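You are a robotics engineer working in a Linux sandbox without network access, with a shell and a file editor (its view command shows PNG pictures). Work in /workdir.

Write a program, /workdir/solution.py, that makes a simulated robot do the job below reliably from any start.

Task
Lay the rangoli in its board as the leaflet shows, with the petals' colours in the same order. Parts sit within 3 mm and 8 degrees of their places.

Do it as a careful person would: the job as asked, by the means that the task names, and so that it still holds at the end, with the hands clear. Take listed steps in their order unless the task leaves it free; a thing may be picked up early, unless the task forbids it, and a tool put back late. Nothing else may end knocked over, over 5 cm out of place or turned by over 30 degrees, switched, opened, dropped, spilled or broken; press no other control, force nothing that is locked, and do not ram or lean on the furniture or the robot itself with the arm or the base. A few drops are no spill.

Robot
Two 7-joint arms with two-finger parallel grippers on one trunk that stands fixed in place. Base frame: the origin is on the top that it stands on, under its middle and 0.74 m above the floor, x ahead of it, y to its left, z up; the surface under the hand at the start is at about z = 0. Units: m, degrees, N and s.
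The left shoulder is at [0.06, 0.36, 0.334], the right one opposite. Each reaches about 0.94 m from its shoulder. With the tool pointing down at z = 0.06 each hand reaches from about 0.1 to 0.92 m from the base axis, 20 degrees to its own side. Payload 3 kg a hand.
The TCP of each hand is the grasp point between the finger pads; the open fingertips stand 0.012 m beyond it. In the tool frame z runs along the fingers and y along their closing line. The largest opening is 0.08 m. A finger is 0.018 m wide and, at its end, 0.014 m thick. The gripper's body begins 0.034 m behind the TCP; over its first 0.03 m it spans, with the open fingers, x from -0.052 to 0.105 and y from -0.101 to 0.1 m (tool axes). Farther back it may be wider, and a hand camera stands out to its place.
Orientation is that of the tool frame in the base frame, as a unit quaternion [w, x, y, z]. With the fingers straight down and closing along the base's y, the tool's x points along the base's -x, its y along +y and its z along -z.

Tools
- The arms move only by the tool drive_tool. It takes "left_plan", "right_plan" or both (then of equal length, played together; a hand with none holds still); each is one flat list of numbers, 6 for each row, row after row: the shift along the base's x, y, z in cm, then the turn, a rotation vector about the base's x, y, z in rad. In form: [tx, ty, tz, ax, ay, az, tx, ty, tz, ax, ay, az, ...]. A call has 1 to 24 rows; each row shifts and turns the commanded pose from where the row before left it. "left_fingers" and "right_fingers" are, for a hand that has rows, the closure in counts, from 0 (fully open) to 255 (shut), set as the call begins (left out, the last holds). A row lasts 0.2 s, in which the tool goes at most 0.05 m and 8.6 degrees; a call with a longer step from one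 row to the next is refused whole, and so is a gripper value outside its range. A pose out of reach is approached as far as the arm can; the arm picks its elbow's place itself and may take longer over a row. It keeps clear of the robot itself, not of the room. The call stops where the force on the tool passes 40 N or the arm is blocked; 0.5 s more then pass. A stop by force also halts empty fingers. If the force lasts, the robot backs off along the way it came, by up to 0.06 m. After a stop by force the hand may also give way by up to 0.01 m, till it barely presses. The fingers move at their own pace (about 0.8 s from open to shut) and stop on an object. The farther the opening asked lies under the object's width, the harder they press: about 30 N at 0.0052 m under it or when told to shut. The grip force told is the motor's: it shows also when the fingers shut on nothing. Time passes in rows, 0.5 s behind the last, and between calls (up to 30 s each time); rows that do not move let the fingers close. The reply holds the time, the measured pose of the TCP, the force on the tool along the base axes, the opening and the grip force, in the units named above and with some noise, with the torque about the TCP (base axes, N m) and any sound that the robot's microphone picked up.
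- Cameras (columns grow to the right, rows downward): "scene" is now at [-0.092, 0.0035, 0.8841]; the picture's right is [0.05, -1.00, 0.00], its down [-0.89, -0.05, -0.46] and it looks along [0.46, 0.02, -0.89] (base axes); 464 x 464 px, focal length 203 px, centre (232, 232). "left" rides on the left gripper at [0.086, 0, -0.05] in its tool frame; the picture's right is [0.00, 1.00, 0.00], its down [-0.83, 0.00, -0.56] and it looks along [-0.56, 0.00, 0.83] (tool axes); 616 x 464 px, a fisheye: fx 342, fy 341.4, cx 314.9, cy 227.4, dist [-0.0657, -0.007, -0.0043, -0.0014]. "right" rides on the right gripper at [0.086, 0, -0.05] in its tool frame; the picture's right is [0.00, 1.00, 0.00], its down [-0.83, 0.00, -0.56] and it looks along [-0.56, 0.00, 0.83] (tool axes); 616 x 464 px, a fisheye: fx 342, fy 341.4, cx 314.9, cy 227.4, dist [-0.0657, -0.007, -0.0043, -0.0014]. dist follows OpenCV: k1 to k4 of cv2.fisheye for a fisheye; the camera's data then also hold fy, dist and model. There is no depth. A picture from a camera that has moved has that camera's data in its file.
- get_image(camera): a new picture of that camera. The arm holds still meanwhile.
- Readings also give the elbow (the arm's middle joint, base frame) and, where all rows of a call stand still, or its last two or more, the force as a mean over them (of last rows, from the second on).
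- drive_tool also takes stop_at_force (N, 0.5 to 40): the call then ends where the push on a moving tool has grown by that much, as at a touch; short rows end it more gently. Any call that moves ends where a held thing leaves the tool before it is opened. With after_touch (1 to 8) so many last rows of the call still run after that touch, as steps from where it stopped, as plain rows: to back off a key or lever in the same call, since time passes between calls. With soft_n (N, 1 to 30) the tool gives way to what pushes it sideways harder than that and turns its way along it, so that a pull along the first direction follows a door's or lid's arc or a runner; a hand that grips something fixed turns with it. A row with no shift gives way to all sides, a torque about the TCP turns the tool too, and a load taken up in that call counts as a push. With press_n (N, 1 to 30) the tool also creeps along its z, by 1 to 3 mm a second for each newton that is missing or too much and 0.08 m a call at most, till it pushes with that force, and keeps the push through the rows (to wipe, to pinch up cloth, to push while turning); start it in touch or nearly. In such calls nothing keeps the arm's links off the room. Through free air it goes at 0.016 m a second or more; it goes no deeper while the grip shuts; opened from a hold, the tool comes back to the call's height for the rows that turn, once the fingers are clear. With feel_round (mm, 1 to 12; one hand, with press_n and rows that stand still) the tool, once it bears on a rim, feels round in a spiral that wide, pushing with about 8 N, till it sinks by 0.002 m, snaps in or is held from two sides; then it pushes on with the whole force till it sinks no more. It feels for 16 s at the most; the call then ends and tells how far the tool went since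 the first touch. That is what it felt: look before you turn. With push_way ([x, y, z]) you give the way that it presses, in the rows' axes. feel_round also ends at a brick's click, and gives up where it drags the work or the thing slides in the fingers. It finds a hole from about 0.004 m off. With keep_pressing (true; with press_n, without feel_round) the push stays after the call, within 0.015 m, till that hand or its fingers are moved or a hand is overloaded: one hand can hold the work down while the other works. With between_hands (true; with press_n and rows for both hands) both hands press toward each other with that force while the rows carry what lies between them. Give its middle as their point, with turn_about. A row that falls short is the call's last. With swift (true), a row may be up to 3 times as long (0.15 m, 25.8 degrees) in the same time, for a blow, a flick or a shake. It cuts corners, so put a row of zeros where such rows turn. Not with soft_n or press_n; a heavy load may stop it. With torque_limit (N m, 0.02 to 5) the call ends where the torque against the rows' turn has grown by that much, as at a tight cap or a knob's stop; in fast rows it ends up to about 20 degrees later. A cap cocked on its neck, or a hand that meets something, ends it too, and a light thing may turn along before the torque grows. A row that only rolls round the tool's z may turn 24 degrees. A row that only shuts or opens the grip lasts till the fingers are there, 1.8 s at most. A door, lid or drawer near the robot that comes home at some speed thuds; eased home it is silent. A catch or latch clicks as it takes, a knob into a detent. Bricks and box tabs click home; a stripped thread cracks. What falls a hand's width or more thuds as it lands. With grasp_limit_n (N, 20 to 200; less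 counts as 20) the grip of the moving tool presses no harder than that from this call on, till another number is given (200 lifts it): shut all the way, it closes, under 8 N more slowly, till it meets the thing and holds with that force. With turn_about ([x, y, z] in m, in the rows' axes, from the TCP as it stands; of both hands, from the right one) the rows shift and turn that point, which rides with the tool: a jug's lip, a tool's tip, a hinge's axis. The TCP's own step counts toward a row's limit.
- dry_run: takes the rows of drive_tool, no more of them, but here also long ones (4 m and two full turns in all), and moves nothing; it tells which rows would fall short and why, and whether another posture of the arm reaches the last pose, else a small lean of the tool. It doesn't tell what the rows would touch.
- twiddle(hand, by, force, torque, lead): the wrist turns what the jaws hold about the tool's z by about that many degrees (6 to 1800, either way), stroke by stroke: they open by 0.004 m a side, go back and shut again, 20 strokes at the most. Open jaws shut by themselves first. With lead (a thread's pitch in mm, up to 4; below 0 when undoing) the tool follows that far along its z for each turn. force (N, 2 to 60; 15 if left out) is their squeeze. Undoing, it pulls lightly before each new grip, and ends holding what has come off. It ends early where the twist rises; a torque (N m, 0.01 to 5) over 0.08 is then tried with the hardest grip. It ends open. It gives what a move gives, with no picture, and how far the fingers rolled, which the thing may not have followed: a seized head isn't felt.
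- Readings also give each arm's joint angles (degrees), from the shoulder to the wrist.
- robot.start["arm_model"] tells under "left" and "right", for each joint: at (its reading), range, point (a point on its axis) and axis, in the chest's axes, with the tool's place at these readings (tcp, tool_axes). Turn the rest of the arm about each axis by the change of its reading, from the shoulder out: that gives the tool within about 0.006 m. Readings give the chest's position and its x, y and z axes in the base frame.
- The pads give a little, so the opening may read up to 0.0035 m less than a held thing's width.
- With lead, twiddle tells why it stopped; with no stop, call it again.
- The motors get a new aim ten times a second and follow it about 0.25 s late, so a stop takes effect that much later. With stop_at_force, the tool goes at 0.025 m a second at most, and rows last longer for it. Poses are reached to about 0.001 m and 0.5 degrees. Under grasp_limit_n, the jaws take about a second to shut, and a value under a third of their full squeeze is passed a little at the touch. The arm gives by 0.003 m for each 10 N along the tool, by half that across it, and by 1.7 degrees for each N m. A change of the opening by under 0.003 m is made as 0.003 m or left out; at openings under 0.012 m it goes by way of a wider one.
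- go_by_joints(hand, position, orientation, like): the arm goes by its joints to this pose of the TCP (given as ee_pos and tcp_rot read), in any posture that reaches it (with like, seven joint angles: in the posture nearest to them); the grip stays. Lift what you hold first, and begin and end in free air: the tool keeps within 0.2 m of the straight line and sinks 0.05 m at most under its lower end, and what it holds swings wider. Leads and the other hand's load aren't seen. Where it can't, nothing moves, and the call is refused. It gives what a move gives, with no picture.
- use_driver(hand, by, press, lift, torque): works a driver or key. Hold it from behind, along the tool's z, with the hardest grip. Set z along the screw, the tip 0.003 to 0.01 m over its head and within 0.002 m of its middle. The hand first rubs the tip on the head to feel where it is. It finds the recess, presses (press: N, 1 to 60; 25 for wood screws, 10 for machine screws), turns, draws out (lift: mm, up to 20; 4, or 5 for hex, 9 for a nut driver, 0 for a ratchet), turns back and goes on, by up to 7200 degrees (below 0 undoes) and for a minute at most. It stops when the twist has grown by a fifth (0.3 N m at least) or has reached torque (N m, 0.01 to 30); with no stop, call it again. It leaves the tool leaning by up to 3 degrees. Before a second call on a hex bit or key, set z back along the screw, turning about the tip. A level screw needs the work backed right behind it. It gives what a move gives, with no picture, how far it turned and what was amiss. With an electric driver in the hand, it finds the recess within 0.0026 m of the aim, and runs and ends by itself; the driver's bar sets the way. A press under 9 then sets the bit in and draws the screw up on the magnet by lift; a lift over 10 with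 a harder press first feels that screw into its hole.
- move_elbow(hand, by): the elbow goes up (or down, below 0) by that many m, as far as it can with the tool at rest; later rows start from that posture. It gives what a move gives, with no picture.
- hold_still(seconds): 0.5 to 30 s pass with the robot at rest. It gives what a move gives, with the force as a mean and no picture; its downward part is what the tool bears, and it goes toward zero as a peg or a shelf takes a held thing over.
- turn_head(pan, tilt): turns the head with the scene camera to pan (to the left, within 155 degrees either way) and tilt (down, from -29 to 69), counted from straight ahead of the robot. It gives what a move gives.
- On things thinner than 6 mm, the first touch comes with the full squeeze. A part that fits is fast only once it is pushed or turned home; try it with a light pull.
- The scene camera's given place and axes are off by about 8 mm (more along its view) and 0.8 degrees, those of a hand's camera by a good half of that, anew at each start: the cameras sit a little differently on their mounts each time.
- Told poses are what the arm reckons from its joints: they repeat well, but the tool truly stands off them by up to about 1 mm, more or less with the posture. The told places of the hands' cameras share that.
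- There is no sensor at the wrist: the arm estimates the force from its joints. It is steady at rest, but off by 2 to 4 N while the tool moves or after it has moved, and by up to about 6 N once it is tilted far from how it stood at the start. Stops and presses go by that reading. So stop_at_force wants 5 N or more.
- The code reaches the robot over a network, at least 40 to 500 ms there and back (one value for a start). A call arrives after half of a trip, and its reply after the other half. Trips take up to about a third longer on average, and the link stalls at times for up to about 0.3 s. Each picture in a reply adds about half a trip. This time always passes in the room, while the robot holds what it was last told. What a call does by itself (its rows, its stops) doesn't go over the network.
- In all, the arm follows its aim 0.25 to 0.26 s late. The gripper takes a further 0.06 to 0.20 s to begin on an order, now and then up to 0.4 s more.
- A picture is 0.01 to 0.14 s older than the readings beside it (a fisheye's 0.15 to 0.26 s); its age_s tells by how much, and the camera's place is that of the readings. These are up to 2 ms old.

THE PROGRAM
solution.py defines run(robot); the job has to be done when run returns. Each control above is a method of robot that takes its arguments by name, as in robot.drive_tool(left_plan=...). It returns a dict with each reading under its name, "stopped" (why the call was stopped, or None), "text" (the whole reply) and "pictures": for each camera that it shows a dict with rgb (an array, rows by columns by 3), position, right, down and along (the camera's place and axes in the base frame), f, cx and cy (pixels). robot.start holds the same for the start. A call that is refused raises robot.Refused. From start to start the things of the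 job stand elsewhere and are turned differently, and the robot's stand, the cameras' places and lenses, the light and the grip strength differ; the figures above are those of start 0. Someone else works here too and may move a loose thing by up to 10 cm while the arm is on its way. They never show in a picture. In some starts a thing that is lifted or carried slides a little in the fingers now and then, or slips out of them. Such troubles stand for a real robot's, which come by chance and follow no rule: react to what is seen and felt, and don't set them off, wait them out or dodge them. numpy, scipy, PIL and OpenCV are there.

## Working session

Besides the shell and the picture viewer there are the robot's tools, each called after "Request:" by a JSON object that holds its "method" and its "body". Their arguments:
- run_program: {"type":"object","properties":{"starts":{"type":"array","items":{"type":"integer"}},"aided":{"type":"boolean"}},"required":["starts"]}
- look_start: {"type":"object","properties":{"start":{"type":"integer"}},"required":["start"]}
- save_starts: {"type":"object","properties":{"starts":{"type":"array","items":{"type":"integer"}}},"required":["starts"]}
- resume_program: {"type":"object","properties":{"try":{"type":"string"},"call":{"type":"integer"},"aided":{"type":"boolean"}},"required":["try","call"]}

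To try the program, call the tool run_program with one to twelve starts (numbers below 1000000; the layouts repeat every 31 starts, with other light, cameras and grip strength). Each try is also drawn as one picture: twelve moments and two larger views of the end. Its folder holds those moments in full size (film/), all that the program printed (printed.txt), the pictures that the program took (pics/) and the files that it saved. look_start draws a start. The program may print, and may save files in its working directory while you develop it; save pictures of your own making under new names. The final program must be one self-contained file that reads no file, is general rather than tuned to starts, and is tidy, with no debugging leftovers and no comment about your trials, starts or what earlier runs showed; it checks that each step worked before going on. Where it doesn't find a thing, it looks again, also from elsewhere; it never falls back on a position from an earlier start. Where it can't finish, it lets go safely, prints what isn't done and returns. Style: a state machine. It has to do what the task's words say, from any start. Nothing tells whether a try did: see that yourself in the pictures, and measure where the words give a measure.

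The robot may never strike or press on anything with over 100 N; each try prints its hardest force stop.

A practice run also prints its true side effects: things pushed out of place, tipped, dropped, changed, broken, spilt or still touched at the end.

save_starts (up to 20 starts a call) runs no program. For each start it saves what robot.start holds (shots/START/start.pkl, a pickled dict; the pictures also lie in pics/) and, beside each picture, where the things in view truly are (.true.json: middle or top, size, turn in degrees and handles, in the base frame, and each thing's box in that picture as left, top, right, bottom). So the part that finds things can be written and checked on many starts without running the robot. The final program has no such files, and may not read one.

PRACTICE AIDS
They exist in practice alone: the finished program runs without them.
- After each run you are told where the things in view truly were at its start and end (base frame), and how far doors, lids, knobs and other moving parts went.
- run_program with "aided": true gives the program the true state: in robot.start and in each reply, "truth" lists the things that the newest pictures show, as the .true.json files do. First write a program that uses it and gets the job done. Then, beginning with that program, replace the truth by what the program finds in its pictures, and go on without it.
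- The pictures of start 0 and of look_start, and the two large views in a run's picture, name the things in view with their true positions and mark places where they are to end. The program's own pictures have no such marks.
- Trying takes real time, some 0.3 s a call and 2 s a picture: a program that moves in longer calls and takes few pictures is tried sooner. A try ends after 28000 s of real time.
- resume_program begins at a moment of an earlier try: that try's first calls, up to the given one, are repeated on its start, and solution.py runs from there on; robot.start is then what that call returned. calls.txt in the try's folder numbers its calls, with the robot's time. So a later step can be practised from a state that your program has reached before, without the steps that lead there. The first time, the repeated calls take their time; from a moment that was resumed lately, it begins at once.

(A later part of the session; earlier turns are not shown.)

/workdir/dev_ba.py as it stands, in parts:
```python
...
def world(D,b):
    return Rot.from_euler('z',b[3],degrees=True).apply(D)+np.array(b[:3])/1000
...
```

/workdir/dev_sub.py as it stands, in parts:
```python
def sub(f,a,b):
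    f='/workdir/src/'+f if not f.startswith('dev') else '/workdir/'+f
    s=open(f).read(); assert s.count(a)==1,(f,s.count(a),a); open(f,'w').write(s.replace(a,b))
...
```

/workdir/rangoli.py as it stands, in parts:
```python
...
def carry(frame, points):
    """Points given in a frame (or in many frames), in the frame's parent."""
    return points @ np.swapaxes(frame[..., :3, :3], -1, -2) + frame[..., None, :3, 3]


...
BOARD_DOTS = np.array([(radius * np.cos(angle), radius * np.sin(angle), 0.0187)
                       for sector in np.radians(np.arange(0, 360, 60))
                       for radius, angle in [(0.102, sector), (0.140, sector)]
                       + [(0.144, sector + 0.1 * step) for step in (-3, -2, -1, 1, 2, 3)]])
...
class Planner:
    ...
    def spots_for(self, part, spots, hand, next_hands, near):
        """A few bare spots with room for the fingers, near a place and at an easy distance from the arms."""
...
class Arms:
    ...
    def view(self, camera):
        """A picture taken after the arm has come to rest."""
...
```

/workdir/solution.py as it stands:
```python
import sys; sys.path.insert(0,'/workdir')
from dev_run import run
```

```bash
cd /workdir; cat src/h_arms.py; sed -n 1,250p src/i_job.py
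```

```text
# ---------------------------------------------------------------- driving the robot

ROW_TIME, MOST_ROWS = 0.2, 24
TOUCH_FORCE, GRIP_FORCE = 8.0, 20.0


class Arms:
    """The robot's controls in terms of poses, with its last readings."""

    def __init__(self, robot):
        self.robot, self.reading = robot, robot.start
        self.aim = {hand: self.tool(hand) for hand in HANDS}
        self.verdicts = {}

    def joints(self, hand):
        return np.array(self.reading[f"{hand}_joint angles"], float)

    def tool(self, hand):
        w, x, y, z = self.reading[f"{hand}_tcp_rot"]
        return join(np.array(self.reading[f"{hand}_ee_pos"], float), Rotation.from_quat([x, y, z, w]).as_matrix())

    def width(self, hand):
        return self.reading[f"{hand}_width"]

    def rows(self, hand, legs):
        """Rows that lead from the present aim through the legs, each a pose and a speed."""
        rows, last = [], self.aim[hand]
        for target, speed in legs:
            shift = target[:3, 3] - last[:3, 3]
            turn = Rotation.from_matrix(target[:3, :3] @ last[:3, :3].T).as_rotvec()
            count = int(max(np.linalg.norm(shift) / (speed * ROW_TIME), np.degrees(np.linalg.norm(turn)) / 7)) + 1
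            rows += [np.r_[shift * 100, turn] / count] * count
            last = target
        return np.array(rows)

    def in_reach(self, hand, *targets):
        rows = self.rows(hand, [(target, 0.2) for target in targets])[:MOST_ROWS]
        return "fall short" not in self.robot.dry_run(**{f"{hand}_plan": rows.ravel().tolist()})["text"]

    def can_take(self, hand, tool):
        """Whether any posture of the arm reaches a pose."""
        key = hand, tool.round(3).tobytes()
        if key not in self.verdicts:
            text = self.robot.dry_run(**{f"{hand}_plan": self.rows(hand, [(tool, 1)]).sum(0).tolist()})["text"]
            self.verdicts[key] = "fall short" not in text or "another posture" in text
        return self.verdicts[key]

    def drive(self, hand, *legs, feeling=False, opening=None):
        """Moves along straight legs. Returns whether the hand went all the way."""
        rows, extras = self.rows(hand, legs), {}
        if feeling:
            extras["stop_at_force"] = TOUCH_FORCE
        if opening is not None:
            extras["grasp_limit_n"] = GRIP_FORCE
            extras[f"{hand}_fingers"] = round(255 * (1 - min(opening / FULL_OPENING, 1)))
        for first in range(0, len(rows), MOST_ROWS):
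            plan = rows[first:first + MOST_ROWS].ravel().tolist()
            self.reading = self.robot.drive_tool(**{f"{hand}_plan": plan}, **extras)
            if self.reading["stopped"]:
                break
        arrived = not self.reading["stopped"] and np.linalg.norm((self.tool(hand) - legs[-1][0])[:3, 3]) < 0.004
        self.aim[hand] = legs[-1][0] if arrived else self.tool(hand)
        return arrived

    def fingers(self, hand, opening):
        self.drive(hand, (self.aim[hand], 1), opening=opening)

    def wait(self, seconds):
        self.reading = self.robot.hold_still(seconds=seconds)

    def swing(self, hand, goal, splits=3):
        """Goes straight through joint space, in pieces short enough for the controller to take them so."""
        way = np.linspace(self.joints(hand), goal, 13)
        places = tool_pose(hand, way)[:, :3, 3]
        sinks = places[:, 2].min() < places[[0, -1], 2].min() - 0.006
        bulges = np.linalg.norm(places - np.linspace(places[0], places[-1], 13), axis=1).max() > 0.13
        middle = way[places[:, 2].argmin() if sinks else 6]
        if (sinks or bulges) and splits:
            return self.swing(hand, middle, splits - 1) and self.swing(hand, goal, splits - 1)
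        target = tool_pose(hand, goal)
        x, y, z, w = Rotation.from_matrix(target[:3, :3]).as_quat().tolist()
        try:
            self.reading = self.robot.go_by_joints(hand=hand, position=target[:3, 3].tolist(),
                                                   orientation=[w, x, y, z], like=goal.tolist())
        except self.robot.Refused:
            long = splits and np.abs(goal - way[0]).max() > 25
            return bool(long) and self.swing(hand, middle, splits - 1) and self.swing(hand, goal, splits - 1)
        arrived = not self.reading["stopped"] and np.linalg.norm((self.tool(hand) - target)[:3, 3]) < 0.006
        self.aim[hand] = target if arrived else self.tool(hand)
        return arrived

    def view(self, camera):
        """A picture taken after the arm has come to rest."""
        time.sleep(0.35)
        picture = self.robot.get_image(camera=camera)["pictures"][camera]
        return View(picture, camera, self.tool(camera), self.width(camera)) if camera in HANDS else View(picture)




# ---------------------------------------------------------------- the job

MOST_SETBACKS, MOST_SURVEYS = 40, 5
ANY_SIDE, THREE_SIDES = range(0, 360, 30), (range(0, 120, 30), range(120, 240, 30), range(240, 360, 30))


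class GiveUp(Exception):
    pass


class Job:
    """The state machine. Each state is a method that returns the next one.

    stand_back -> find_board -> calibrate -> read_leaflet -> survey -> choose, and then for each part
    approach -> grasp -> bring -> align -> lower -> release -> check -> choose; at the end inspect -> finish.
    A step that has not worked leads back to choose, if need be by way of dropped, divert or search.
    """

    def __init__(self, robot):
        self.arms, self.world = Arms(robot), World()
        self.planner = Planner(self.world, self.arms.joints, self.arms.can_take)
        self.cameras = {hand: (np.eye(4), 1) for hand in HANDS}
        self.hand = "right"                 # the one at work; the other is parked
        self.slots = []
        self.spots = self.bare = None       # places round the board, and which of them have been seen bare
        self.errand = None
        self.holding = False                # whether the errand's part is in the fingers
        self.grip = None                    # the tool in that part's frame
        self.target = None                  # the tool pose that sets it down
        self.catches = 0                    # how often it has caught on something on the way down
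        self.shift = np.zeros(2)            # of its aim, away from where it has caught
        self.doubt = None                   # a place that wants another look
        self.setbacks = self.surveys = 0

    def run(self):
        state = self.stand_back
        while state:
            try:
                state = state()
            except (GiveUp, self.arms.robot.Refused) as trouble:
                print(f"Giving up: {trouble}")
                state = None if state == self.finish else self.finish

    def setback(self, what, then):
        print(what)
        self.setbacks += 1
        if self.setbacks > MOST_SETBACKS:
            raise GiveUp("too many setbacks")
        return then

    # ------------------------------------------------------------ moving and looking

    def rise(self, hand, height):
        """Takes a hand straight up, if it is lower than that."""
        aim = self.arms.aim[hand]
        if aim[2, 3] < height - 0.002:
            self.arms.drive(hand, (raised(aim, height - aim[2, 3]), 0.12))

    def travel(self, hand, goal, load=None):
        """Brings an arm into a posture, after parking the other. Returns whether it got there."""
        if hand != self.hand:
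            if not self.travel(self.hand, PARKED):
                return False
            self.hand = hand
        for lift in (0, 0.05):
            self.rise(hand, self.arms.aim[hand][2, 3] + lift)
            route = self.planner.route(hand, goal, self.arms.width(hand), load)
            if route and all(self.arms.swing(hand, joints) for joints in route):
                return True
            if self.holding and self.arms.reading["stopped"]:
                break
        return False

    def visit(self, target, distance, yaws=ANY_SIDE, tilts=(25, 10, -5), hands=HANDS):
        """Brings the camera of the nearest hand that can to where it looks at a target."""
        for hand in sorted(hands, key=lambda hand: np.linalg.norm(target - SHOULDER[hand]) - 0.2 * (hand == self.hand)):
            joints = self.planner.viewpoint(hand, target, distance, yaws, tilts)
            if joints is not None and self.travel(hand, joints):
                return True
        return False

    def picture(self):
        return self.arms.view(self.hand).correct(*self.cameras[self.hand])

    def follow_board(self, view):
        """The board as this picture shows it, or None. If it has been moved, so have the parts on it."""
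        world = self.world
        board = measure_board(view, world.board)
        if board is None:
            board = locate_board(view, world.board, 0.12)
        if board is not None and np.abs(carry(board, BOARD_DOTS) - carry(world.board, BOARD_DOTS))[:, :2].max() > 0.004:
            print("The board has been moved")
            for part in world.parts:
                if apart(part.frame, world.board) < BOARD_RADIUS:
                    part.frame = levelled(board) @ np.linalg.inv(world.board) @ part.frame
            world.board = levelled(board)
        return board

    def observe(self, view=None):
        """Brings the world up to date with a picture. Returns the parts that it shows."""
        view, world = view or self.picture(), self.world
        if apart(view.tool, world.board) < BOARD_RADIUS:
            board = self.follow_board(view)
            if board is not None:
                view.frame = world.board @ np.linalg.inv(board) @ view.frame
        mug = spot_mug(view, world)
        if mug is not None:
            world.mug = mug
        self.bare |= looks_bare(view, world, self.spots)
        before = list(world.parts)
        seen = recognise(view, world)
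        discover(view, world, dict.fromkeys((slot.shape, slot.colour) for slot in self.open_slots()), seen)
        for part in before:
            if part not in world.parts and any(slot.takes(part) for slot in self.lacking()):
                self.doubt = part.frame
        return seen

    def unconfirmed(self, slots):
        """Looks at the board, from here and then from other sides. Returns the slots that no picture shows filled."""
        world = self.world
        for yaws in (None, *THREE_SIDES):
            if slots and (yaws is None or self.visit(world.board[:3, 3], 0.2, yaws)):
                for part in world.parts:
                    if any(slot.takes(part) and apart(part.frame, world.board @ slot.on_board) < 0.01 for slot in slots):
                        part.seen_from = np.inf
                for part in self.observe():
                    for slot in [slot for slot in slots if slot.holds(part, world.board)]:
                        part.frame, part.seen_from = world.board @ slot.on_board, 0
                        slots = [other for other in slots if other is not slot]
        return slots

    def measure_grip(self, view):
        """Notes how the held part sits in the fingers. Returns whether that is well enough to lay it."""
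        expected = view.tool @ np.linalg.inv(self.grip)
        held = fit_held(view, self.errand.part, expected)
        if held is None:
            return False
        if self.catches:
            tipped = (held - expected)[:2, 2]           # a rim pushes up the side that meets it
            self.shift += 0.001 * tipped / max(np.linalg.norm(tipped), 0.04)
        self.grip = np.linalg.inv(held) @ view.tool
        off = self.errand.pick.grip.on_part @ np.linalg.inv(self.grip)
        return lean_of(off) < 7 and -0.0045 < off[2, 3] < 0.002 and np.linalg.norm(off[:2, 3]) < 0.005

    def is_empty(self):
        """Whether the part has left the fingers."""
        if self.arms.reading["stopped"]:
            self.arms.wait(0.5)
        return self.arms.width(self.hand) < 0.012

    # ------------------------------------------------------------ what is left to do

    def open_slots(self):
        return [slot for slot in self.slots if not any(slot.holds(part, self.world.board) for part in self.world.parts)]

    def loose_parts(self):
        return [part for part in self.world.parts if not any(slot.holds(part, self.world.board) for slot in self.slots)]

    def lacking(self):
        """The slots of whose kind too few parts are known."""
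        return [slot for slot in self.slots if sum(map(slot.takes, self.world.parts)) < sum(map(slot.takes, self.slots))]

    # ------------------------------------------------------------ states: getting to know the table

    def stand_back(self):
        for hand in HANDS:
            self.rise(hand, 0.36)
        for hand in HANDS:
            self.hand = hand
            if not self.travel(hand, PARKED):
                raise GiveUp(f"the {hand} arm cannot get out of the way")
        return self.find_board

    def overviews(self):
        """Pictures of the whole table: from the head, then from high above with the hands."""
        yield self.arms.view("scene")
        for pan in (0, 35, -35):
            self.arms.robot.turn_head(pan=pan, tilt=62)
            yield self.arms.view("scene")
        for x, y in grid((0.3, 0.5), (0.2, -0.2)):
            if self.visit(np.array([x, y, 0]), 0.55):
                yield self.picture()

    def find_board(self):
        world = self.world
        for view in self.overviews():
            if world.board is None:
                world.board = spot_board(view, pose(x=0.4), 0.45)
            if world.leaflet is None:
                world.leaflet = spot_leaflet(view, pose(x=0.55), (0.2, 0.5, 0, 24))
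            if world.board is not None and world.leaflet is not None:
                world.unknown_below = MUG_HEIGHT + 0.01
                spots = spread_of((0.38, 0.38, 0), (0.02, 0.02, 1))
                self.spots = spots[np.linalg.norm(spots, axis=1) < 0.38] + world.board[:3, 3]
                self.bare = np.zeros(len(self.spots), bool)
                return self.calibrate
        raise GiveUp("the board or the leaflet is not to be seen")

    def calibrate(self):
        """Looks at the board from several sides with each hand, to learn where its camera truly sits."""
        world = self.world
        for hand in HANDS:
            views = []
            heading = np.degrees(np.arctan2(*(world.board[:3, 3] - SHOULDER[hand])[1::-1]))
            for distance, turn in ((0.3, 180), (0.25, 90), (0.22, -20), (0.3, 45), (0.25, 135), (0.3, -60), (0.35, 90)):
                yaws = heading + MIRROR[hand] * turn + np.array([0, 30, -30])
                if len(views) < 3 and self.visit(world.board[:3, 3], distance, yaws, hands=[hand]):
                    view = self.picture()
                    board = locate_board(view, world.board, 0.12)
                    if board is not None:
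                        views = [(other, seen) for other, seen in views if apart(seen, board) < 0.03] + [(view, board)]
                        world.board = levelled(board)
            if len(views) < 2:
                return self.setback(f"The {hand} hand has had no good look at the board", self.calibrate)
            mount, world.board = calibrate(views, world.board)
            self.cameras[hand] = mount, colour_gains(views)
        return self.read_leaflet

    def read_leaflet(self):
        world = self.world
        for distance, turn in ((0.22, 0), (0.26, 25), (0.26, -25), (0.32, 0), (0.18, 0)):
            target = carry(world.leaflet @ PAGE, PANELS[-1:, :3] * [1, 1, 0])[0]
            if self.visit(target, distance, yaw_of(world.leaflet) + turn + np.array([0, 25, -25]), (-20, -5)):
                view = self.picture()
                leaflet = spot_leaflet(view, world.leaflet, (0.1, 0.1, 0, 8))
                if leaflet is not None:
                    world.leaflet, self.slots = leaflet, read_design(view, leaflet) or []
                if self.slots:
                    world.board = world.board @ pose(yaw=-60 * round((yaw_of(world.board) + 30 - yaw_of(leaflet)) / 60))
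                    print("The leaflet's petals, anticlockwise:", ", ".join(slot.colour for slot in self.slots[2:]))
                    return self.survey
        raise GiveUp("the leaflet cannot be read")

    def survey(self):
        """Looks over the table from above, each time from where most of it is still unseen."""
        world, arms = self.world, self.arms
        self.surveys += 1
        if self.surveys > MOST_SURVEYS:
            raise GiveUp("a part is missing or out of reach")
        cells = grid(np.arange(0.03, 0.72, 0.025), np.arange(-0.85, 0.86, 0.025), [0.01])
        cells = cells[(np.linalg.norm(cells - world.board[:3, 3], axis=1) < 0.66)
                      & (to_trunk(cells) > 0.015) & (world.to_leaflet(cells) > 0.015)]
        unseen, height = np.ones(len(cells), bool), 0.36 - 0.03 * self.surveys
        for part in self.loose_parts():
            part.seen_from = np.inf
        for hand, share in ((self.hand, cells[:, 1] * MIRROR[self.hand] < 0), (OTHER[self.hand], True)):
            lookouts = np.reshape(self.planner.lookouts(hand, height), (-1, 7))
            nearest_first = lookouts[np.argsort(joint_distance(lookouts, arms.joints(hand)))]
```

```bash
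cd /workdir; sed -n 250,480p src/i_job.py; cat dev_run.py; cat dev_show.sh
```

```text
            nearest_first = lookouts[np.argsort(joint_distance(lookouts, arms.joints(hand)))]
            if not any(self.travel(hand, joints) for joints in nearest_first[:3]):
                continue
            view = self.picture()
            mount = np.linalg.inv(view.tool) @ view.frame
            covers = np.array([overlooks(view, world, cells, tool_pose(hand, joints) @ mount) for joints in lookouts])
            while True:
                if view:
                    self.observe(view)
                    unseen &= ~overlooks(view, world, cells, view.frame)
                gains = (covers & unseen & share).sum(1)
                best = (gains / (1 + 0.3 * joint_distance(lookouts, arms.joints(hand)))).argmax()
                if gains[best] < 4:
                    break
                covers[best] = False
                view = self.travel(hand, lookouts[best]) and self.picture()
        world.unknown_below = 0
        self.planner.failed.clear()
        print("To be laid:", ", ".join(map(str, self.loose_parts())))
        return self.choose

    def search(self):
        """Looks round a doubtful place; from further sides as long as a part is lacking."""
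        target = levelled(self.doubt, 0.01)[:3, 3]
        for yaws, distance in zip((ANY_SIDE, *THREE_SIDES), (0.25, 0.3, 0.2, 0.3)):
            if self.visit(target, distance, yaws):
                self.observe()
                if not self.lacking():
                    break
        self.doubt = None
        return self.choose

    # ------------------------------------------------------------ states: laying one part

    def best_errand(self, parts, slots):
        """The best way to lay one of some parts; else to bring it, or what hems it in, to where it can be taken."""
        planner, spots = self.planner, self.spots[self.bare, :2]
        errand = cheapest(planner.laying(part, slots, self.hand) for part in parts)
        if errand and errand.cost > AWKWARD:
            return cheapest([errand, planner.shifting(errand.part, self.open_slots(), spots)])
        neighbours = [other for other in self.loose_parts() if other not in parts
                      and any(apart(other.frame, part.frame) < 0.09 for part in parts)]
        for group in (parts, neighbours):
            errand = errand or cheapest(planner.shifting(part, self.open_slots(), spots) for part in group)
        return errand

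    def choose(self):
        """Picks the next errand. Stray parts on the board go first, then the parts in the leaflet's order."""
        open_slots, loose = self.open_slots(), self.loose_parts()
        if self.doubt is not None:
            return self.search
        if not open_slots:
            return self.inspect
        due = [slot for slot in open_slots if slot.shape is open_slots[0].shape]
        strays = sorted((part for part in loose if apart(part.frame, self.world.board) < BOARD_RADIUS + 0.005),
                        key=lambda part: part.frame[2, 3])
        self.errand = (self.best_errand(strays[-1:], due if len(strays) < 2 else [])
                       or self.best_errand([part for part in loose if any(slot.takes(part) for slot in due)], due))
        return self.approach if self.errand else self.survey

    def approach(self):
        """Goes to above the part and makes sure from close by that it lies as expected."""
        errand, part = self.errand, self.errand.part
        if not self.travel(errand.hand, errand.pick_joints):
            self.planner.failed.append((errand.hand, errand.pick.top, errand.pick_joints))
            return self.setback(f"The hand cannot get to the {part}", self.choose)
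        expected, part.seen_from = part.frame, np.inf
        if part not in self.observe():
            self.world.parts = [other for other in self.world.parts if other is not part]
            self.planner.failed.append((errand.hand, errand.pick.top, errand.pick_joints))
            self.doubt = expected if self.lacking() else None
            return self.setback(f"The {part} is not where it was", self.choose)
        errand.pick = self.planner.pick_reach(errand.hand, part, errand.pick.grip)
        if errand.pick is None or apart(part.frame, expected) > 0.012:
            return self.setback(f"The {part} has to be taken in another way", self.choose)
        return self.grasp

    def grasp(self):
        arms, hand, part, pick = self.arms, self.hand, self.errand.part, self.errand.pick
        top = arms.aim[hand]
        if not arms.in_reach(hand, pick.tool):
            self.planner.failed.append((hand, pick.tool, arms.joints(hand)))
            return self.setback(f"The hand cannot get down to the {part}", self.choose)
        arms.drive(hand, (raised(pick.tool, 0.03), 0.025), (raised(pick.tool, 0.016), 0.025), (pick.tool, 0.015),
                   feeling=True, opening=pick.opening)
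        if arms.tool(hand)[2, 3] < pick.tool[2, 3] + 0.003:
            arms.fingers(hand, 0)
            if part.shape.width - 0.007 < arms.width(hand) < pick.grip.width + 0.005:
                self.holding, self.grip, self.catches, self.shift = True, pick.grip.on_part, 0, np.zeros(2)
                self.world.parts.remove(part)
                arms.drive(hand, (raised(arms.aim[hand], 0.03), 0.1), (top, 0.12))
                return self.bring
            arms.fingers(hand, pick.opening)
        arms.drive(hand, (raised(arms.aim[hand], 0.03), 0.1), (top, 0.12))
        self.planner.failed.append((hand, pick.tool, arms.joints(hand)))
        self.doubt = part.frame
        return self.setback(f"The fingers have not got hold of the {part}", self.choose)

    def bring(self):
        """Carries the part to above its goal."""
        errand, grip = self.errand, self.errand.pick.grip
        load = errand.part.balls()
        load[:, :3] = carry(np.linalg.inv(grip.on_part), load[:, :3])
        for _ in range(4):
            if self.is_empty():
                return self.dropped
            joints, reach = self.planner.hover(self.hand, errand.part, grip, errand.goal)
            if reach is None:
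                break
            if self.travel(self.hand, joints, load):
                self.target = reach.tool
                if not errand.slot:
                    self.grip = reach.grip.on_part
                return self.align if errand.slot else self.lower
            if not self.is_empty():
                self.planner.failed.append((self.hand, reach.top, joints))
        return self.setback(f"There is no way to bring the {errand.part} to its place", self.divert)

    def align(self):
        """Measures the held part and its slot in one picture, and so where the tool has to go."""
        errand, part, world = self.errand, self.errand.part, self.world
        view = self.picture()
        well_held, board = self.measure_grip(view), self.follow_board(view)
        if not well_held:
            self.arms.wait(0.5)
        if self.is_empty():
            return self.dropped
        if board is None:
            self.doubt = world.board
            return self.setback("The board is not to be seen", self.divert)
        if not well_held:
            return self.setback(f"The {part} has slid in the fingers", self.divert)
        goal, errand.goal = board @ errand.slot.on_board, world.board @ errand.slot.on_board
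        dish = part.shape is LIGHT and fit_part(view, DISH, "red", (board @ pose(z=BOARD_TOP))[None], LYING)
        if dish:
            goal[:3, 3] += 0.7 * ((dish.frame @ pose(z=DISH_FLOOR)) - goal)[:3, 3]
        if part.shape.round:
            goal = goal @ pose(yaw=yaw_of(view.tool @ np.linalg.inv(self.grip)) - yaw_of(goal))
        self.target = pose(*self.shift) @ goal @ self.grip
        if apart(self.target, view.tool) > 0.035:
            return self.setback("The place has moved", self.bring)
        return self.lower

    def lower(self):
        """Feels its way down with the part. If that catches on a rim, it is lifted and measured once more."""
        arms, hand, target, errand = self.arms, self.hand, self.target, self.errand
        top = arms.aim[hand]
        if not arms.in_reach(hand, raised(target, 0.04), target):
            self.planner.failed.append((hand, target, arms.joints(hand)))
            return self.setback(f"The hand cannot get down with the {errand.part}", self.bring)
        if arms.drive(hand, (raised(target, 0.045), 0.1), (raised(target, 0.025 if errand.slot else 0.04), 0.1)):
            arms.drive(hand, (raised(target, 0.012), 0.025), (raised(target, 0.007), 0.02), (target, 0.006), feeling=True)
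        short = arms.tool(hand)[2, 3] - target[2, 3]
        if self.is_empty():
            return self.dropped
        if short < (0.0018 if errand.slot else 0.03):
            return self.release
        arms.drive(hand, (raised(arms.aim[hand], 0.03), 0.08), (top, 0.12))
        self.catches += 1
        return self.setback(f"The {errand.part} has caught on something",
                            self.align if errand.slot and self.catches < 3 else self.divert)

    def release(self):
        arms, hand, part = self.arms, self.hand, self.errand.part
        part.frame, part.seen_from = self.target @ np.linalg.inv(self.grip), np.inf
        arms.fingers(hand, arms.width(hand) + 0.008)
        self.holding = False
        self.world.parts.append(part)
        self.rise(hand, max(CARRY_HEIGHT, arms.aim[hand][2, 3] + 0.06))
        return self.check

    def check(self):
        part, slot = self.errand.part, self.errand.slot
        if slot is None:
            if part not in self.observe():
                self.doubt = part.frame
            return self.setback(f"The {part} has been set aside for a better grip", self.choose)
        if self.unconfirmed([slot]):
            return self.setback(f"The {slot} is not seen to lie right", self.choose)
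        print(f"Laid: the {slot}")
        return self.choose

    def divert(self):
        """Gives up the errand's goal for a free spot on the table, or for where the part has come from."""
        errand, part = self.errand, self.errand.part
        self.planner.mishaps.append((self.hand, errand.goal @ errand.pick.grip.on_part))
        spots = self.planner.spots_for(part, self.spots[self.bare, :2], self.hand, [self.hand], errand.goal[:2, 3])
        yaw = yaw_of(self.arms.aim[self.hand] @ np.linalg.inv(errand.pick.grip.on_part))
        for goal in [pose(*spot, yaw=yaw + turn) for turn in (0, 45, -45) for spot in spots] + [part.frame]:
            if apart(goal, errand.goal) > 0.01 and self.planner.hover(self.hand, part, errand.pick.grip, goal)[1]:
                errand.goal, errand.slot = goal, None
                return self.bring
        raise GiveUp(f"there is no place to put the {part} down")

    def dropped(self):
        self.holding, self.doubt = False, self.arms.tool(self.hand)
        self.rise(self.hand, CARRY_HEIGHT)
        self.arms.fingers(self.hand, FULL_OPENING)
        return self.setback(f"The {self.errand.part} has slipped out of the fingers", self.choose)

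    # ------------------------------------------------------------ states: the end

    def inspect(self):
        """A last look at all the parts but the dish, which the tea light hides."""
        self.visit(self.world.board[:3, 3], 0.2)
        for slot in self.unconfirmed(self.slots[1:]):
            print(f"The {slot} is not seen to lie right")
        return self.setback("The rangoli has to be mended", self.choose) if self.open_slots() else self.finish

    def finish(self):
        arms, hand = self.arms, self.hand
        if self.holding:
            arms.drive(hand, (raised(arms.aim[hand], 0.015 - arms.aim[hand][2, 3]), 0.025), feeling=True)
            arms.fingers(hand, arms.width(hand) + 0.008)
            self.holding = False
        self.rise(hand, CARRY_HEIGHT)
        self.travel(hand, PARKED)
        undone = ", ".join(map(str, self.open_slots())) if self.slots else "all of the rangoli"
        print(f"Not laid: {undone}" if undone else "The rangoli is laid")


def run(robot):
    Job(robot).run()
import sys,time,contextlib,traceback,pickle
sys.path.insert(0,'/workdir')
import rangoli
from rangoli import *
from dev_plan import parts_from
from dev_log import Logged
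np.set_printoptions(precision=3,suppress=True,linewidth=200)
def things(R):
    T=R.truth
    return (T['things'] if isinstance(T,dict) else T) or []
def nearest(R,part,frame):
    c=[p for p in parts_from(things(R)) if (p.shape,p.colour)==(part.shape,part.colour)]
    return min(c,key=lambda p:apart(p.frame,frame)) if c else None
def diff(p,frame,shape):
    return '%s %s'%(((frame-p.frame)[:3,3]*1000).round(1), '' if shape.round else round(wrap(yaw_of(frame)-yaw_of(p.frame)),1)) if p else 'none'
def traced(job,R):
    state=job.stand_back; t0=time.time()
    while state:
        name=state.__name__; R.tag=name; e=job.errand; n=len(R.log)-1
        if name=='approach': print(f'[{n}] {time.time()-t0:.0f}s',e.part,e.part.frame[:2,3],e.hand,'->',e.slot or e.goal[:2,3],'tilt',round(180-lean_of(e.pick.tool)),e.pick_joints.round())
        elif name not in('grasp','bring','align','lower','release','check','choose'): print(f'[{n}] {time.time()-t0:.0f}s',name)
        looks=job.grip
        try: nxt=state()
        except (GiveUp,R.Refused) as t:
            print('GIVING UP',t); nxt=None if state==job.finish else job.finish
        if name=='calibrate':
            print('     mounts',[(m[:3,3]*1000).round(1) for m,_ in job.cameras.values()],'board',job.world.board[:2,3])
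        if name=='survey': print('     mug',job.world.mug,'bare',job.bare.sum(),'parts',len(job.world.parts))
        if R.truth:
            if name=='approach' and nxt==job.grasp: print('     seen-true',diff(nearest(R,e.part,e.part.frame),e.part.frame,e.part.shape))
            if name=='align' and job.holding:
                f=job.arms.tool(job.hand)@np.linalg.inv(job.grip); print('     held-true',diff(nearest(R,e.part,f),f,e.part.shape),'lean %.1f'%lean_of(f),'target-nominal',((job.target@np.linalg.inv(job.grip)-e.goal)[:3,3]*1000).round(1) if job.target is not None else '')
        if name=='align':
            D=looks@np.linalg.inv(job.grip); a=Rotation.from_matrix(D[:3,:3]).as_euler('ZYX',degrees=True)
            if np.abs(D[:3,3]).max()>.002 or lean_of(D)>3.5 or (abs(a[0])>5 and not e.part.shape.round): print('     SLID',(D[:3,3]*1000).round(1),a.round(1))
        if name=='lower': print('     down',((job.arms.tool(job.hand)-job.target)[:3,3]*1000).round(1),job.arms.reading[job.hand+'_contact_force'])
        state=nxt
    print('clock',job.arms.reading['clock'],'calls',len(R.log),'setbacks',job.setbacks,f'{time.time()-t0:.0f}s')
def run(robot):
    R=Logged(robot)
    with open('out.txt','w',buffering=1) as f, contextlib.redirect_stdout(f):
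        try: traced(Job(R),R)
        except BaseException: traceback.print_exc(file=f)
        finally: R.save()
    print(''.join(open('out.txt').readlines()[-2:]))
grep -v -E "seen-true|held-true|     down|^Laid|mounts|To be laid|leaflet's|posture off|stand_back|find_board|calibrate|read_leaflet" runs/$1/out.txt | sed 's/it found no way there; nothing moved/noway/; s/  */ /g; s/\. / /g' | cut -c1-${2:-190}
```

```bash
cd /workdir; cat dev_sub.py; ls runs | tail -50 | tr '\n' ' '; grep -h -B3 "set aside" runs/01[4-7]*/out.txt | grep down | awk '{print $2,$3,$4,$5}' | tr -d '[]' | awk '{print $3}' | sort -n | tr '\n' ' '; ls dev_*
```

```text
def sub(f,a,b):
    f='/workdir/src/'+f if not f.startswith('dev') else '/workdir/'+f
    s=open(f).read(); assert s.count(a)==1,(f,s.count(a),a); open(f,'w').write(s.replace(a,b))
def between(f,a,b,new):
    f='/workdir/src/'+f if not f.startswith('dev') else '/workdir/'+f
    s=open(f).read(); i=s.index(a); j=s.index(b,i); open(f,'w').write(s[:i]+new+s[j:])
013_start25 013_start28 013_start4 014_start0 014_start2 014_start6 015_start1 015_start11 015_start13 015_start16 015_start17 015_start18 015_start23 015_start25 015_start28 015_start4 015_start5 015_start9 016_start0 016_start10 016_start12 016_start13 016_start18 016_start2 016_start23 016_start28 016_start3 016_start6 016_start7 016_start8 017_start14 017_start15 017_start19 017_start20 017_start21 017_start22 017_start24 017_start26 017_start27 017_start28 017_start29 017_start30 018_start0 018_start19 018_start2 018_start20 018_start22 018_start26 018_start3 018_start7 -0.7 -0.6 -0.6 -0.6 -0.5 -0.4 -0.4 -0.4 -0.4 -0.4 -0.4 -0.3 -0.3 -0.3 -0.3 -0.3 -0.3 -0.3 -0.3 -0.3 -0.3 -0.2 -0.2 -0.2 -0.2 -0.2 -0.2 -0.2 -0.2 -0.2 -0.2 -0.2 -0.2 -0.2 -0.2 -0.1 -0.1 -0.1 -0.1 -0.1 -0.1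 -0.1 -0.1 -0.1 -0.1 -0.1 -0.1 -0.1 -0.1 -0.1 -0.1 -0.1 -0.1 -0.1 -0.1 -0. -0. -0. 0. 0. 0. 0. 0. 0. 0. 0. 0. 0. 0. 0. 0. 0.1 0.1 0.1 0.1 0.1 0.1 0.1 0.1 0.1 0.1 0.1 0.1 0.1 0.1 0.1 0.1 0.1 0.1 0.1 0.1 0.1 0.2 0.2 0.2 0.2 0.2 0.2 0.2 0.2 0.2 0.2 0.2 0.2 0.3 0.3 0.3 0.3 0.3 0.3 0.3 0.3 0.4 0.4 0.5 0.5 0.5 0.5 0.5 0.6 0.6 0.6 0.6 0.7 0.7 0.7 0.9 0.9 1.1 1.1 1.3 1.5 1.5 1.5 1.5 1.5 1.5 1.6 1.6 1.7 1.7 1.8 2. 2. 2.2 2.7 2.8 4. 4.3 9.4 19.2 61.7 62.1 63. 63. 63.3 63.6 63.9 64. 64.3 64.8 65. dev_aligns.py
dev_ba.py
dev_body.py
dev_catch.py
dev_common.py
dev_data.py
dev_drops.py
dev_eval.py
dev_exp.py
dev_find.py
dev_fit.py
dev_held.py
dev_kin.py
dev_log.py
dev_old_aided.py
dev_plan.py
dev_probe.py
dev_ref.py
dev_run.py
dev_shape.py
dev_shape2.py
dev_show.sh
dev_slips.py
dev_sub.py
dev_t.py
dev_t2.py
dev_t3.py
dev_tum.py
```

```bash
cd /workdir; python - <<'E'
from dev_sub import *
sub('i_job.py','(0.0018 if errand.slot else 0.03)','(0.0018 if errand.slot else 0.008)')
sub('i_job.py','''        spots = self.planner.spots_for(part, self.spots[self.bare, :2], self.hand, [self.hand], errand.goal[:2, 3])
''','''        if not errand.slot:
            self.bare &= np.linalg.norm(self.spots - errand.goal[:3, 3], axis=1) > 0.08
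        spots = self.planner.spots_for(part, self.spots[self.bare, :2], self.hand, [self.hand], errand.goal[:2, 3])
''')
sub('i_job.py','''        if board is not None and np.abs(carry(board, BOARD_DOTS) - carry(world.board, BOARD_DOTS))[:, :2].max() > 0.004:
''','''        slack = 0.002 + 0.016 * np.linalg.norm(view.place - world.board[:3, 3])
        if board is not None and np.abs(carry(board, BOARD_DOTS) - carry(world.board, BOARD_DOTS))[:, :2].max() > slack:
''')
E
cat build.sh; sh build.sh; cp rangoli.py solution.py; cp rangoli.py /tmp/v1.py; python -c "import solution"
```

```text
cd /workdir && cat src/[a-z]_*.py > rangoli.py
```

Request:
{"method": "run_program", "body": {"starts": [58,32,33,34,35,36,37,38,39,40,41,42]}}

```text
start 58: the program ran to its end; ended at 631 s after 357 calls; force stops 0; side effects: none; picture: runs/019_start58/film.png
truly, at the start (base frame, m): rangoli board middle [0.401, -0.108, 0.012], turned 0.0 degrees; small yellow petal middle [0.391, -0.331, 0.01], turned -88.0 degrees; small green petal middle [0.35, -0.528, 0.01], turned -104.0 degrees; small yellow petal middle [0.509, -0.433, 0.01], turned 51.0 degrees; small green petal middle [0.333, -0.43, 0.01], turned 174.0 degrees; small yellow petal middle [0.432, -0.53, 0.01], turned -65.0 degrees; small green petal middle [0.334, -0.311, 0.01], turned -23.0 degrees; large pink petal middle [0.331, 0.148, 0.01], turned -75.0 degrees; large orange petal middle [0.125, -0.12, 0.01], turned -72.0 degrees; large blue petal middle [0.175, 0.28, 0.01], turned 101.0 degrees; large pink petal middle [0.092, 0.1, 0.01], turned -144.0 degrees; large orange petal middle [0.49, 0.182, 0.01], turned 167.0 degrees; large blue petal middle [0.567, 0.097, 0.01], turned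 2.0 degrees; lamp dish middle [0.487, -0.33, 0.01], turned 142.0 degrees; tea light middle [0.202, -0.466, 0.017], turned 157.0 degrees; leaflet middle [0.672, -0.155, 0.133], turned -91.0 degrees
truly, at the end (base frame, m): rangoli board middle [0.401, -0.108, 0.012], turned 0.0 degrees; small yellow petal middle [0.372, -0.159, 0.027], turned -121.0 degrees; small green petal middle [0.431, -0.056, 0.027], turned 60.0 degrees; small yellow petal middle [0.46, -0.108, 0.027], turned 0.0 degrees; small green petal middle [0.342, -0.108, 0.027], turned 180.0 degrees; small yellow petal middle [0.371, -0.057, 0.027], turned 120.0 degrees; small green petal middle [0.431, -0.16, 0.027], turned -60.0 degrees; large pink petal middle [0.401, -0.213, 0.027], turned -90.0 degrees; large orange petal middle [0.493, -0.161, 0.027], turned -30.0 degrees; large blue petal middle [0.31, -0.161, 0.027], turned -150.0 degrees; large pink petal middle [0.401, -0.003, 0.027], turned 90.0 degrees; large orange petal middle [0.31, -0.055, 0.027], turned 150.0 degrees; large blue petal middle [0.493, -0.055, 0.027], turned 30.0 degrees; lamp dish middle [0.4, -0.108, 0.027], turned 173.0 degrees; tea light middle [0.401, -0.109, 0.048], turned 106.0 degrees
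The leaflet's petals, anticlockwise: green, yellow, green, yellow, green, yellow, orange, blue, pink, orange, blue, pink
To be laid: red lamp dish, yellow small petal, yellow small petal, white tea light, green small petal, green small petal, green small petal, yellow small petal, orange large petal, pink large petal, pink large petal, orange large petal, blue large petal, blue large petal
Laid: the red lamp dish in the middle
The white tea light has been set aside for a better grip
Laid: the white tea light in the middle
Laid: the yellow small petal at 60 degrees
Laid: the yellow small petal at 180 degrees
Laid: the green small petal at 0 degrees
The yellow small petal is not where it was
Laid: the yellow small petal at -60 degrees
Laid: the green small petal at 120 degrees
Laid: the green small petal at -120 degrees
Laid: the blue large petal at 90 degrees
Laid: the orange large petal at -150 degrees
Laid: the pink large petal at -30 degrees
Laid: the pink large petal at 150 degrees
Laid: the orange large petal at 30 degrees
The blue large petal has been set aside for a better grip
Laid: the blue large petal at -90 degrees
The orange large petal at 30 degrees is not seen to lie right
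The orange large petal at -150 degrees is not seen to lie right
The rangoli is laid

start 32: the program ran to its end; ended at 637 s after 393 calls; force stops 0; side effects: none; picture: runs/019_start32/film.png
truly, at the start (base frame, m): rangoli board middle [0.313, 0.28, 0.012], turned -174.0 degrees; small yellow petal middle [0.513, 0.235, 0.01], turned -111.0 degrees; small green petal middle [0.286, 0.081, 0.01], turned -173.0 degrees; small yellow petal middle [0.316, -0.01, 0.01], turned 130.0 degrees; small green petal middle [0.086, 0.176, 0.01], turned -81.0 degrees; small yellow petal middle [0.601, -0.047, 0.01], turned 153.0 degrees; small green petal middle [0.245, -0.188, 0.01], turned 26.0 degrees; large pink petal middle [0.481, 0.605, 0.01], turned -169.0 degrees; large orange petal middle [0.27, 0.753, 0.01], turned 150.0 degrees; large blue petal middle [0.405, 0.728, 0.01], turned 38.0 degrees; large pink petal middle [0.371, 0.582, 0.01], turned -123.0 degrees; large blue petal middle [0.285, 0.576, 0.01], turned -78.0 degrees; lamp dish middle [0.387, -0.06, 0.01], turned -97.0 degrees; tea light middle [0.093, 0.037, 0.017], turned -80.0 degrees; leaflet middle [0.669, 0.25, 0.133], turned -90.0 degrees; enamel mug middle [0.68, 0.77, 0.04], turned -78.0 degrees
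truly, at the end (base frame, m): rangoli board middle [0.313, 0.28, 0.012], turned -174.0 degrees; small yellow petal middle [0.278, 0.328, 0.027], turned 126.0 degrees; small green petal middle [0.254, 0.274, 0.027], turned -175.0 degrees; small yellow petal middle [0.288, 0.226, 0.027], turned -115.0 degrees; small green petal middle [0.347, 0.231, 0.027], turned -54.0 degrees; small yellow petal middle [0.372, 0.285, 0.027], turned 6.0 degrees; small green petal middle [0.337, 0.334, 0.027], turned 65.0 degrees; large pink petal middle [0.323, 0.174, 0.027], turned -84.0 degrees; large orange petal middle [0.409, 0.235, 0.027], turned -24.0 degrees; large blue petal middle [0.399, 0.342, 0.027], turned 36.0 degrees; large pink petal middle [0.303, 0.385, 0.027], turned 96.0 degrees; large orange petal middle [0.218, 0.323, 0.027], turned 156.0 degrees; large blue petal middle [0.228, 0.218, 0.027], turned -144.0 degrees; lamp dish middle [0.313, 0.279, 0.027], turned -65.0 degrees; tea light middle [0.313, 0.28, 0.048], turned -80.0 degrees; yellow mould block middle [0.285, -0.855, 0.015], turned -90.0 degrees
The leaflet's petals, anticlockwise: green, yellow, green, yellow, green, yellow, orange, blue, pink, orange, blue, pink
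To be laid: green small petal, red lamp dish, green small petal, green small petal, yellow small petal, yellow small petal, white tea light, yellow small petal, orange large petal, blue large petal, blue large petal, pink large petal, pink large petal, orange large petal
Laid: the red lamp dish in the middle
The white tea light has been set aside for a better grip
Laid: the white tea light in the middle
Laid: the green small petal at -120 degrees
Laid: the yellow small petal at -60 degrees
Laid: the green small petal at 0 degrees
Laid: the green small petal at 120 degrees
The yellow small petal has been set aside for a better grip
Laid: the yellow small petal at 180 degrees
The yellow small petal has been set aside for a better grip
Laid: the yellow small petal at 60 degrees
Laid: the orange large petal at 30 degrees
The blue large petal has caught on something
Laid: the blue large petal at 90 degrees
Laid: the pink large petal at -30 degrees
Laid: the pink large petal at 150 degrees
The blue large petal has been set aside for a better grip
Laid: the blue large petal at -90 degrees
The orange large petal has been set aside for a better grip
Laid: the orange large petal at -150 degrees
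The rangoli is laid

start 33: the program ran to its end; ended at 570 s after 301 calls; force stops 0; side effects: none; picture: runs/019_start33/film.png
truly, at the start (base frame, m): rangoli board middle [0.364, -0.071, 0.012], turned -85.0 degrees; small yellow petal middle [0.589, -0.382, 0.01], turned -85.0 degrees; small green petal middle [0.337, -0.342, 0.01], turned 163.0 degrees; small yellow petal middle [0.42, -0.282, 0.01], turned 7.0 degrees; small green petal middle [0.335, -0.402, 0.01], turned 163.0 degrees; small yellow petal middle [0.245, -0.422, 0.01], turned 100.0 degrees; small green petal middle [0.5, -0.341, 0.01], turned 3.0 degrees; large pink petal middle [0.368, 0.259, 0.01], turned -156.0 degrees; large orange petal middle [0.143, 0.193, 0.01], turned -40.0 degrees; large blue petal middle [0.468, 0.182, 0.01], turned -167.0 degrees; large pink petal middle [0.446, 0.42, 0.01], turned 120.0 degrees; large orange petal middle [0.476, 0.285, 0.01], turned 59.0 degrees; large blue petal middle [0.256, 0.321, 0.01], turned 161.0 degrees; lamp dish middle [0.327, -0.481, 0.01], turned -155.0 degrees; tea light middle [0.501, -0.441, 0.017], turned 18.0 degrees; leaflet middle [0.676, -0.107, 0.133], turned -90.0 degrees
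truly, at the end (base frame, m): rangoli board middle [0.364, -0.071, 0.012], turned -85.0 degrees; small yellow petal middle [0.412, -0.036, 0.027], turned 36.0 degrees; small green petal middle [0.316, -0.104, 0.027], turned -145.0 degrees; small yellow petal middle [0.31, -0.045, 0.027], turned 155.0 degrees; small green petal middle [0.358, -0.011, 0.027], turned 95.0 degrees; small yellow petal middle [0.369, -0.13, 0.027], turned -85.0 degrees; small green petal middle [0.418, -0.095, 0.027], turned -25.0 degrees; large pink petal middle [0.304, 0.016, 0.027], turned 125.0 degrees; large orange petal middle [0.469, -0.061, 0.027], turned 5.0 degrees; large blue petal middle [0.408, 0.025, 0.027], turned 65.0 degrees; large pink petal middle [0.424, -0.157, 0.027], turned -55.0 degrees; large orange petal middle [0.258, -0.081, 0.027], turned -175.0 degrees; large blue petal middle [0.319, -0.167, 0.027], turned -115.0 degrees; lamp dish middle [0.363, -0.07, 0.027], turned -100.0 degrees; tea light middle [0.363, -0.07, 0.048], turned 65.0 degrees; blue mould cover middle [0.285, -1.07, 0.011], turned -90.0 degrees
The leaflet's petals, anticlockwise: green, yellow, green, yellow, green, yellow, orange, blue, pink, orange, blue, pink
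To be laid: white tea light, green small petal, yellow small petal, green small petal, green small petal, yellow small petal, yellow small petal, orange large petal, red lamp dish, orange large petal, blue large petal, blue large petal, pink large petal, pink large petal
Laid: the red lamp dish in the middle
Laid: the white tea light in the middle
Laid: the green small petal at 0 degrees
Laid: the yellow small petal at 60 degrees
Laid: the yellow small petal at 180 degrees
Laid: the green small petal at -120 degrees
Laid: the green small petal at 120 degrees
The yellow small petal has been set aside for a better grip
Laid: the yellow small petal at -60 degrees
Laid: the orange large petal at 30 degrees
Laid: the blue large petal at 90 degrees
Laid: the pink large petal at 150 degrees
Laid: the orange large petal at -150 degrees
Laid: the pink large petal at -30 degrees
Laid: the blue large petal at -90 degrees
The rangoli is laid

start 34: the program ran to its end; ended at 802 s after 373 calls; force stops 0; side effects: none; picture: runs/019_start34/film.png
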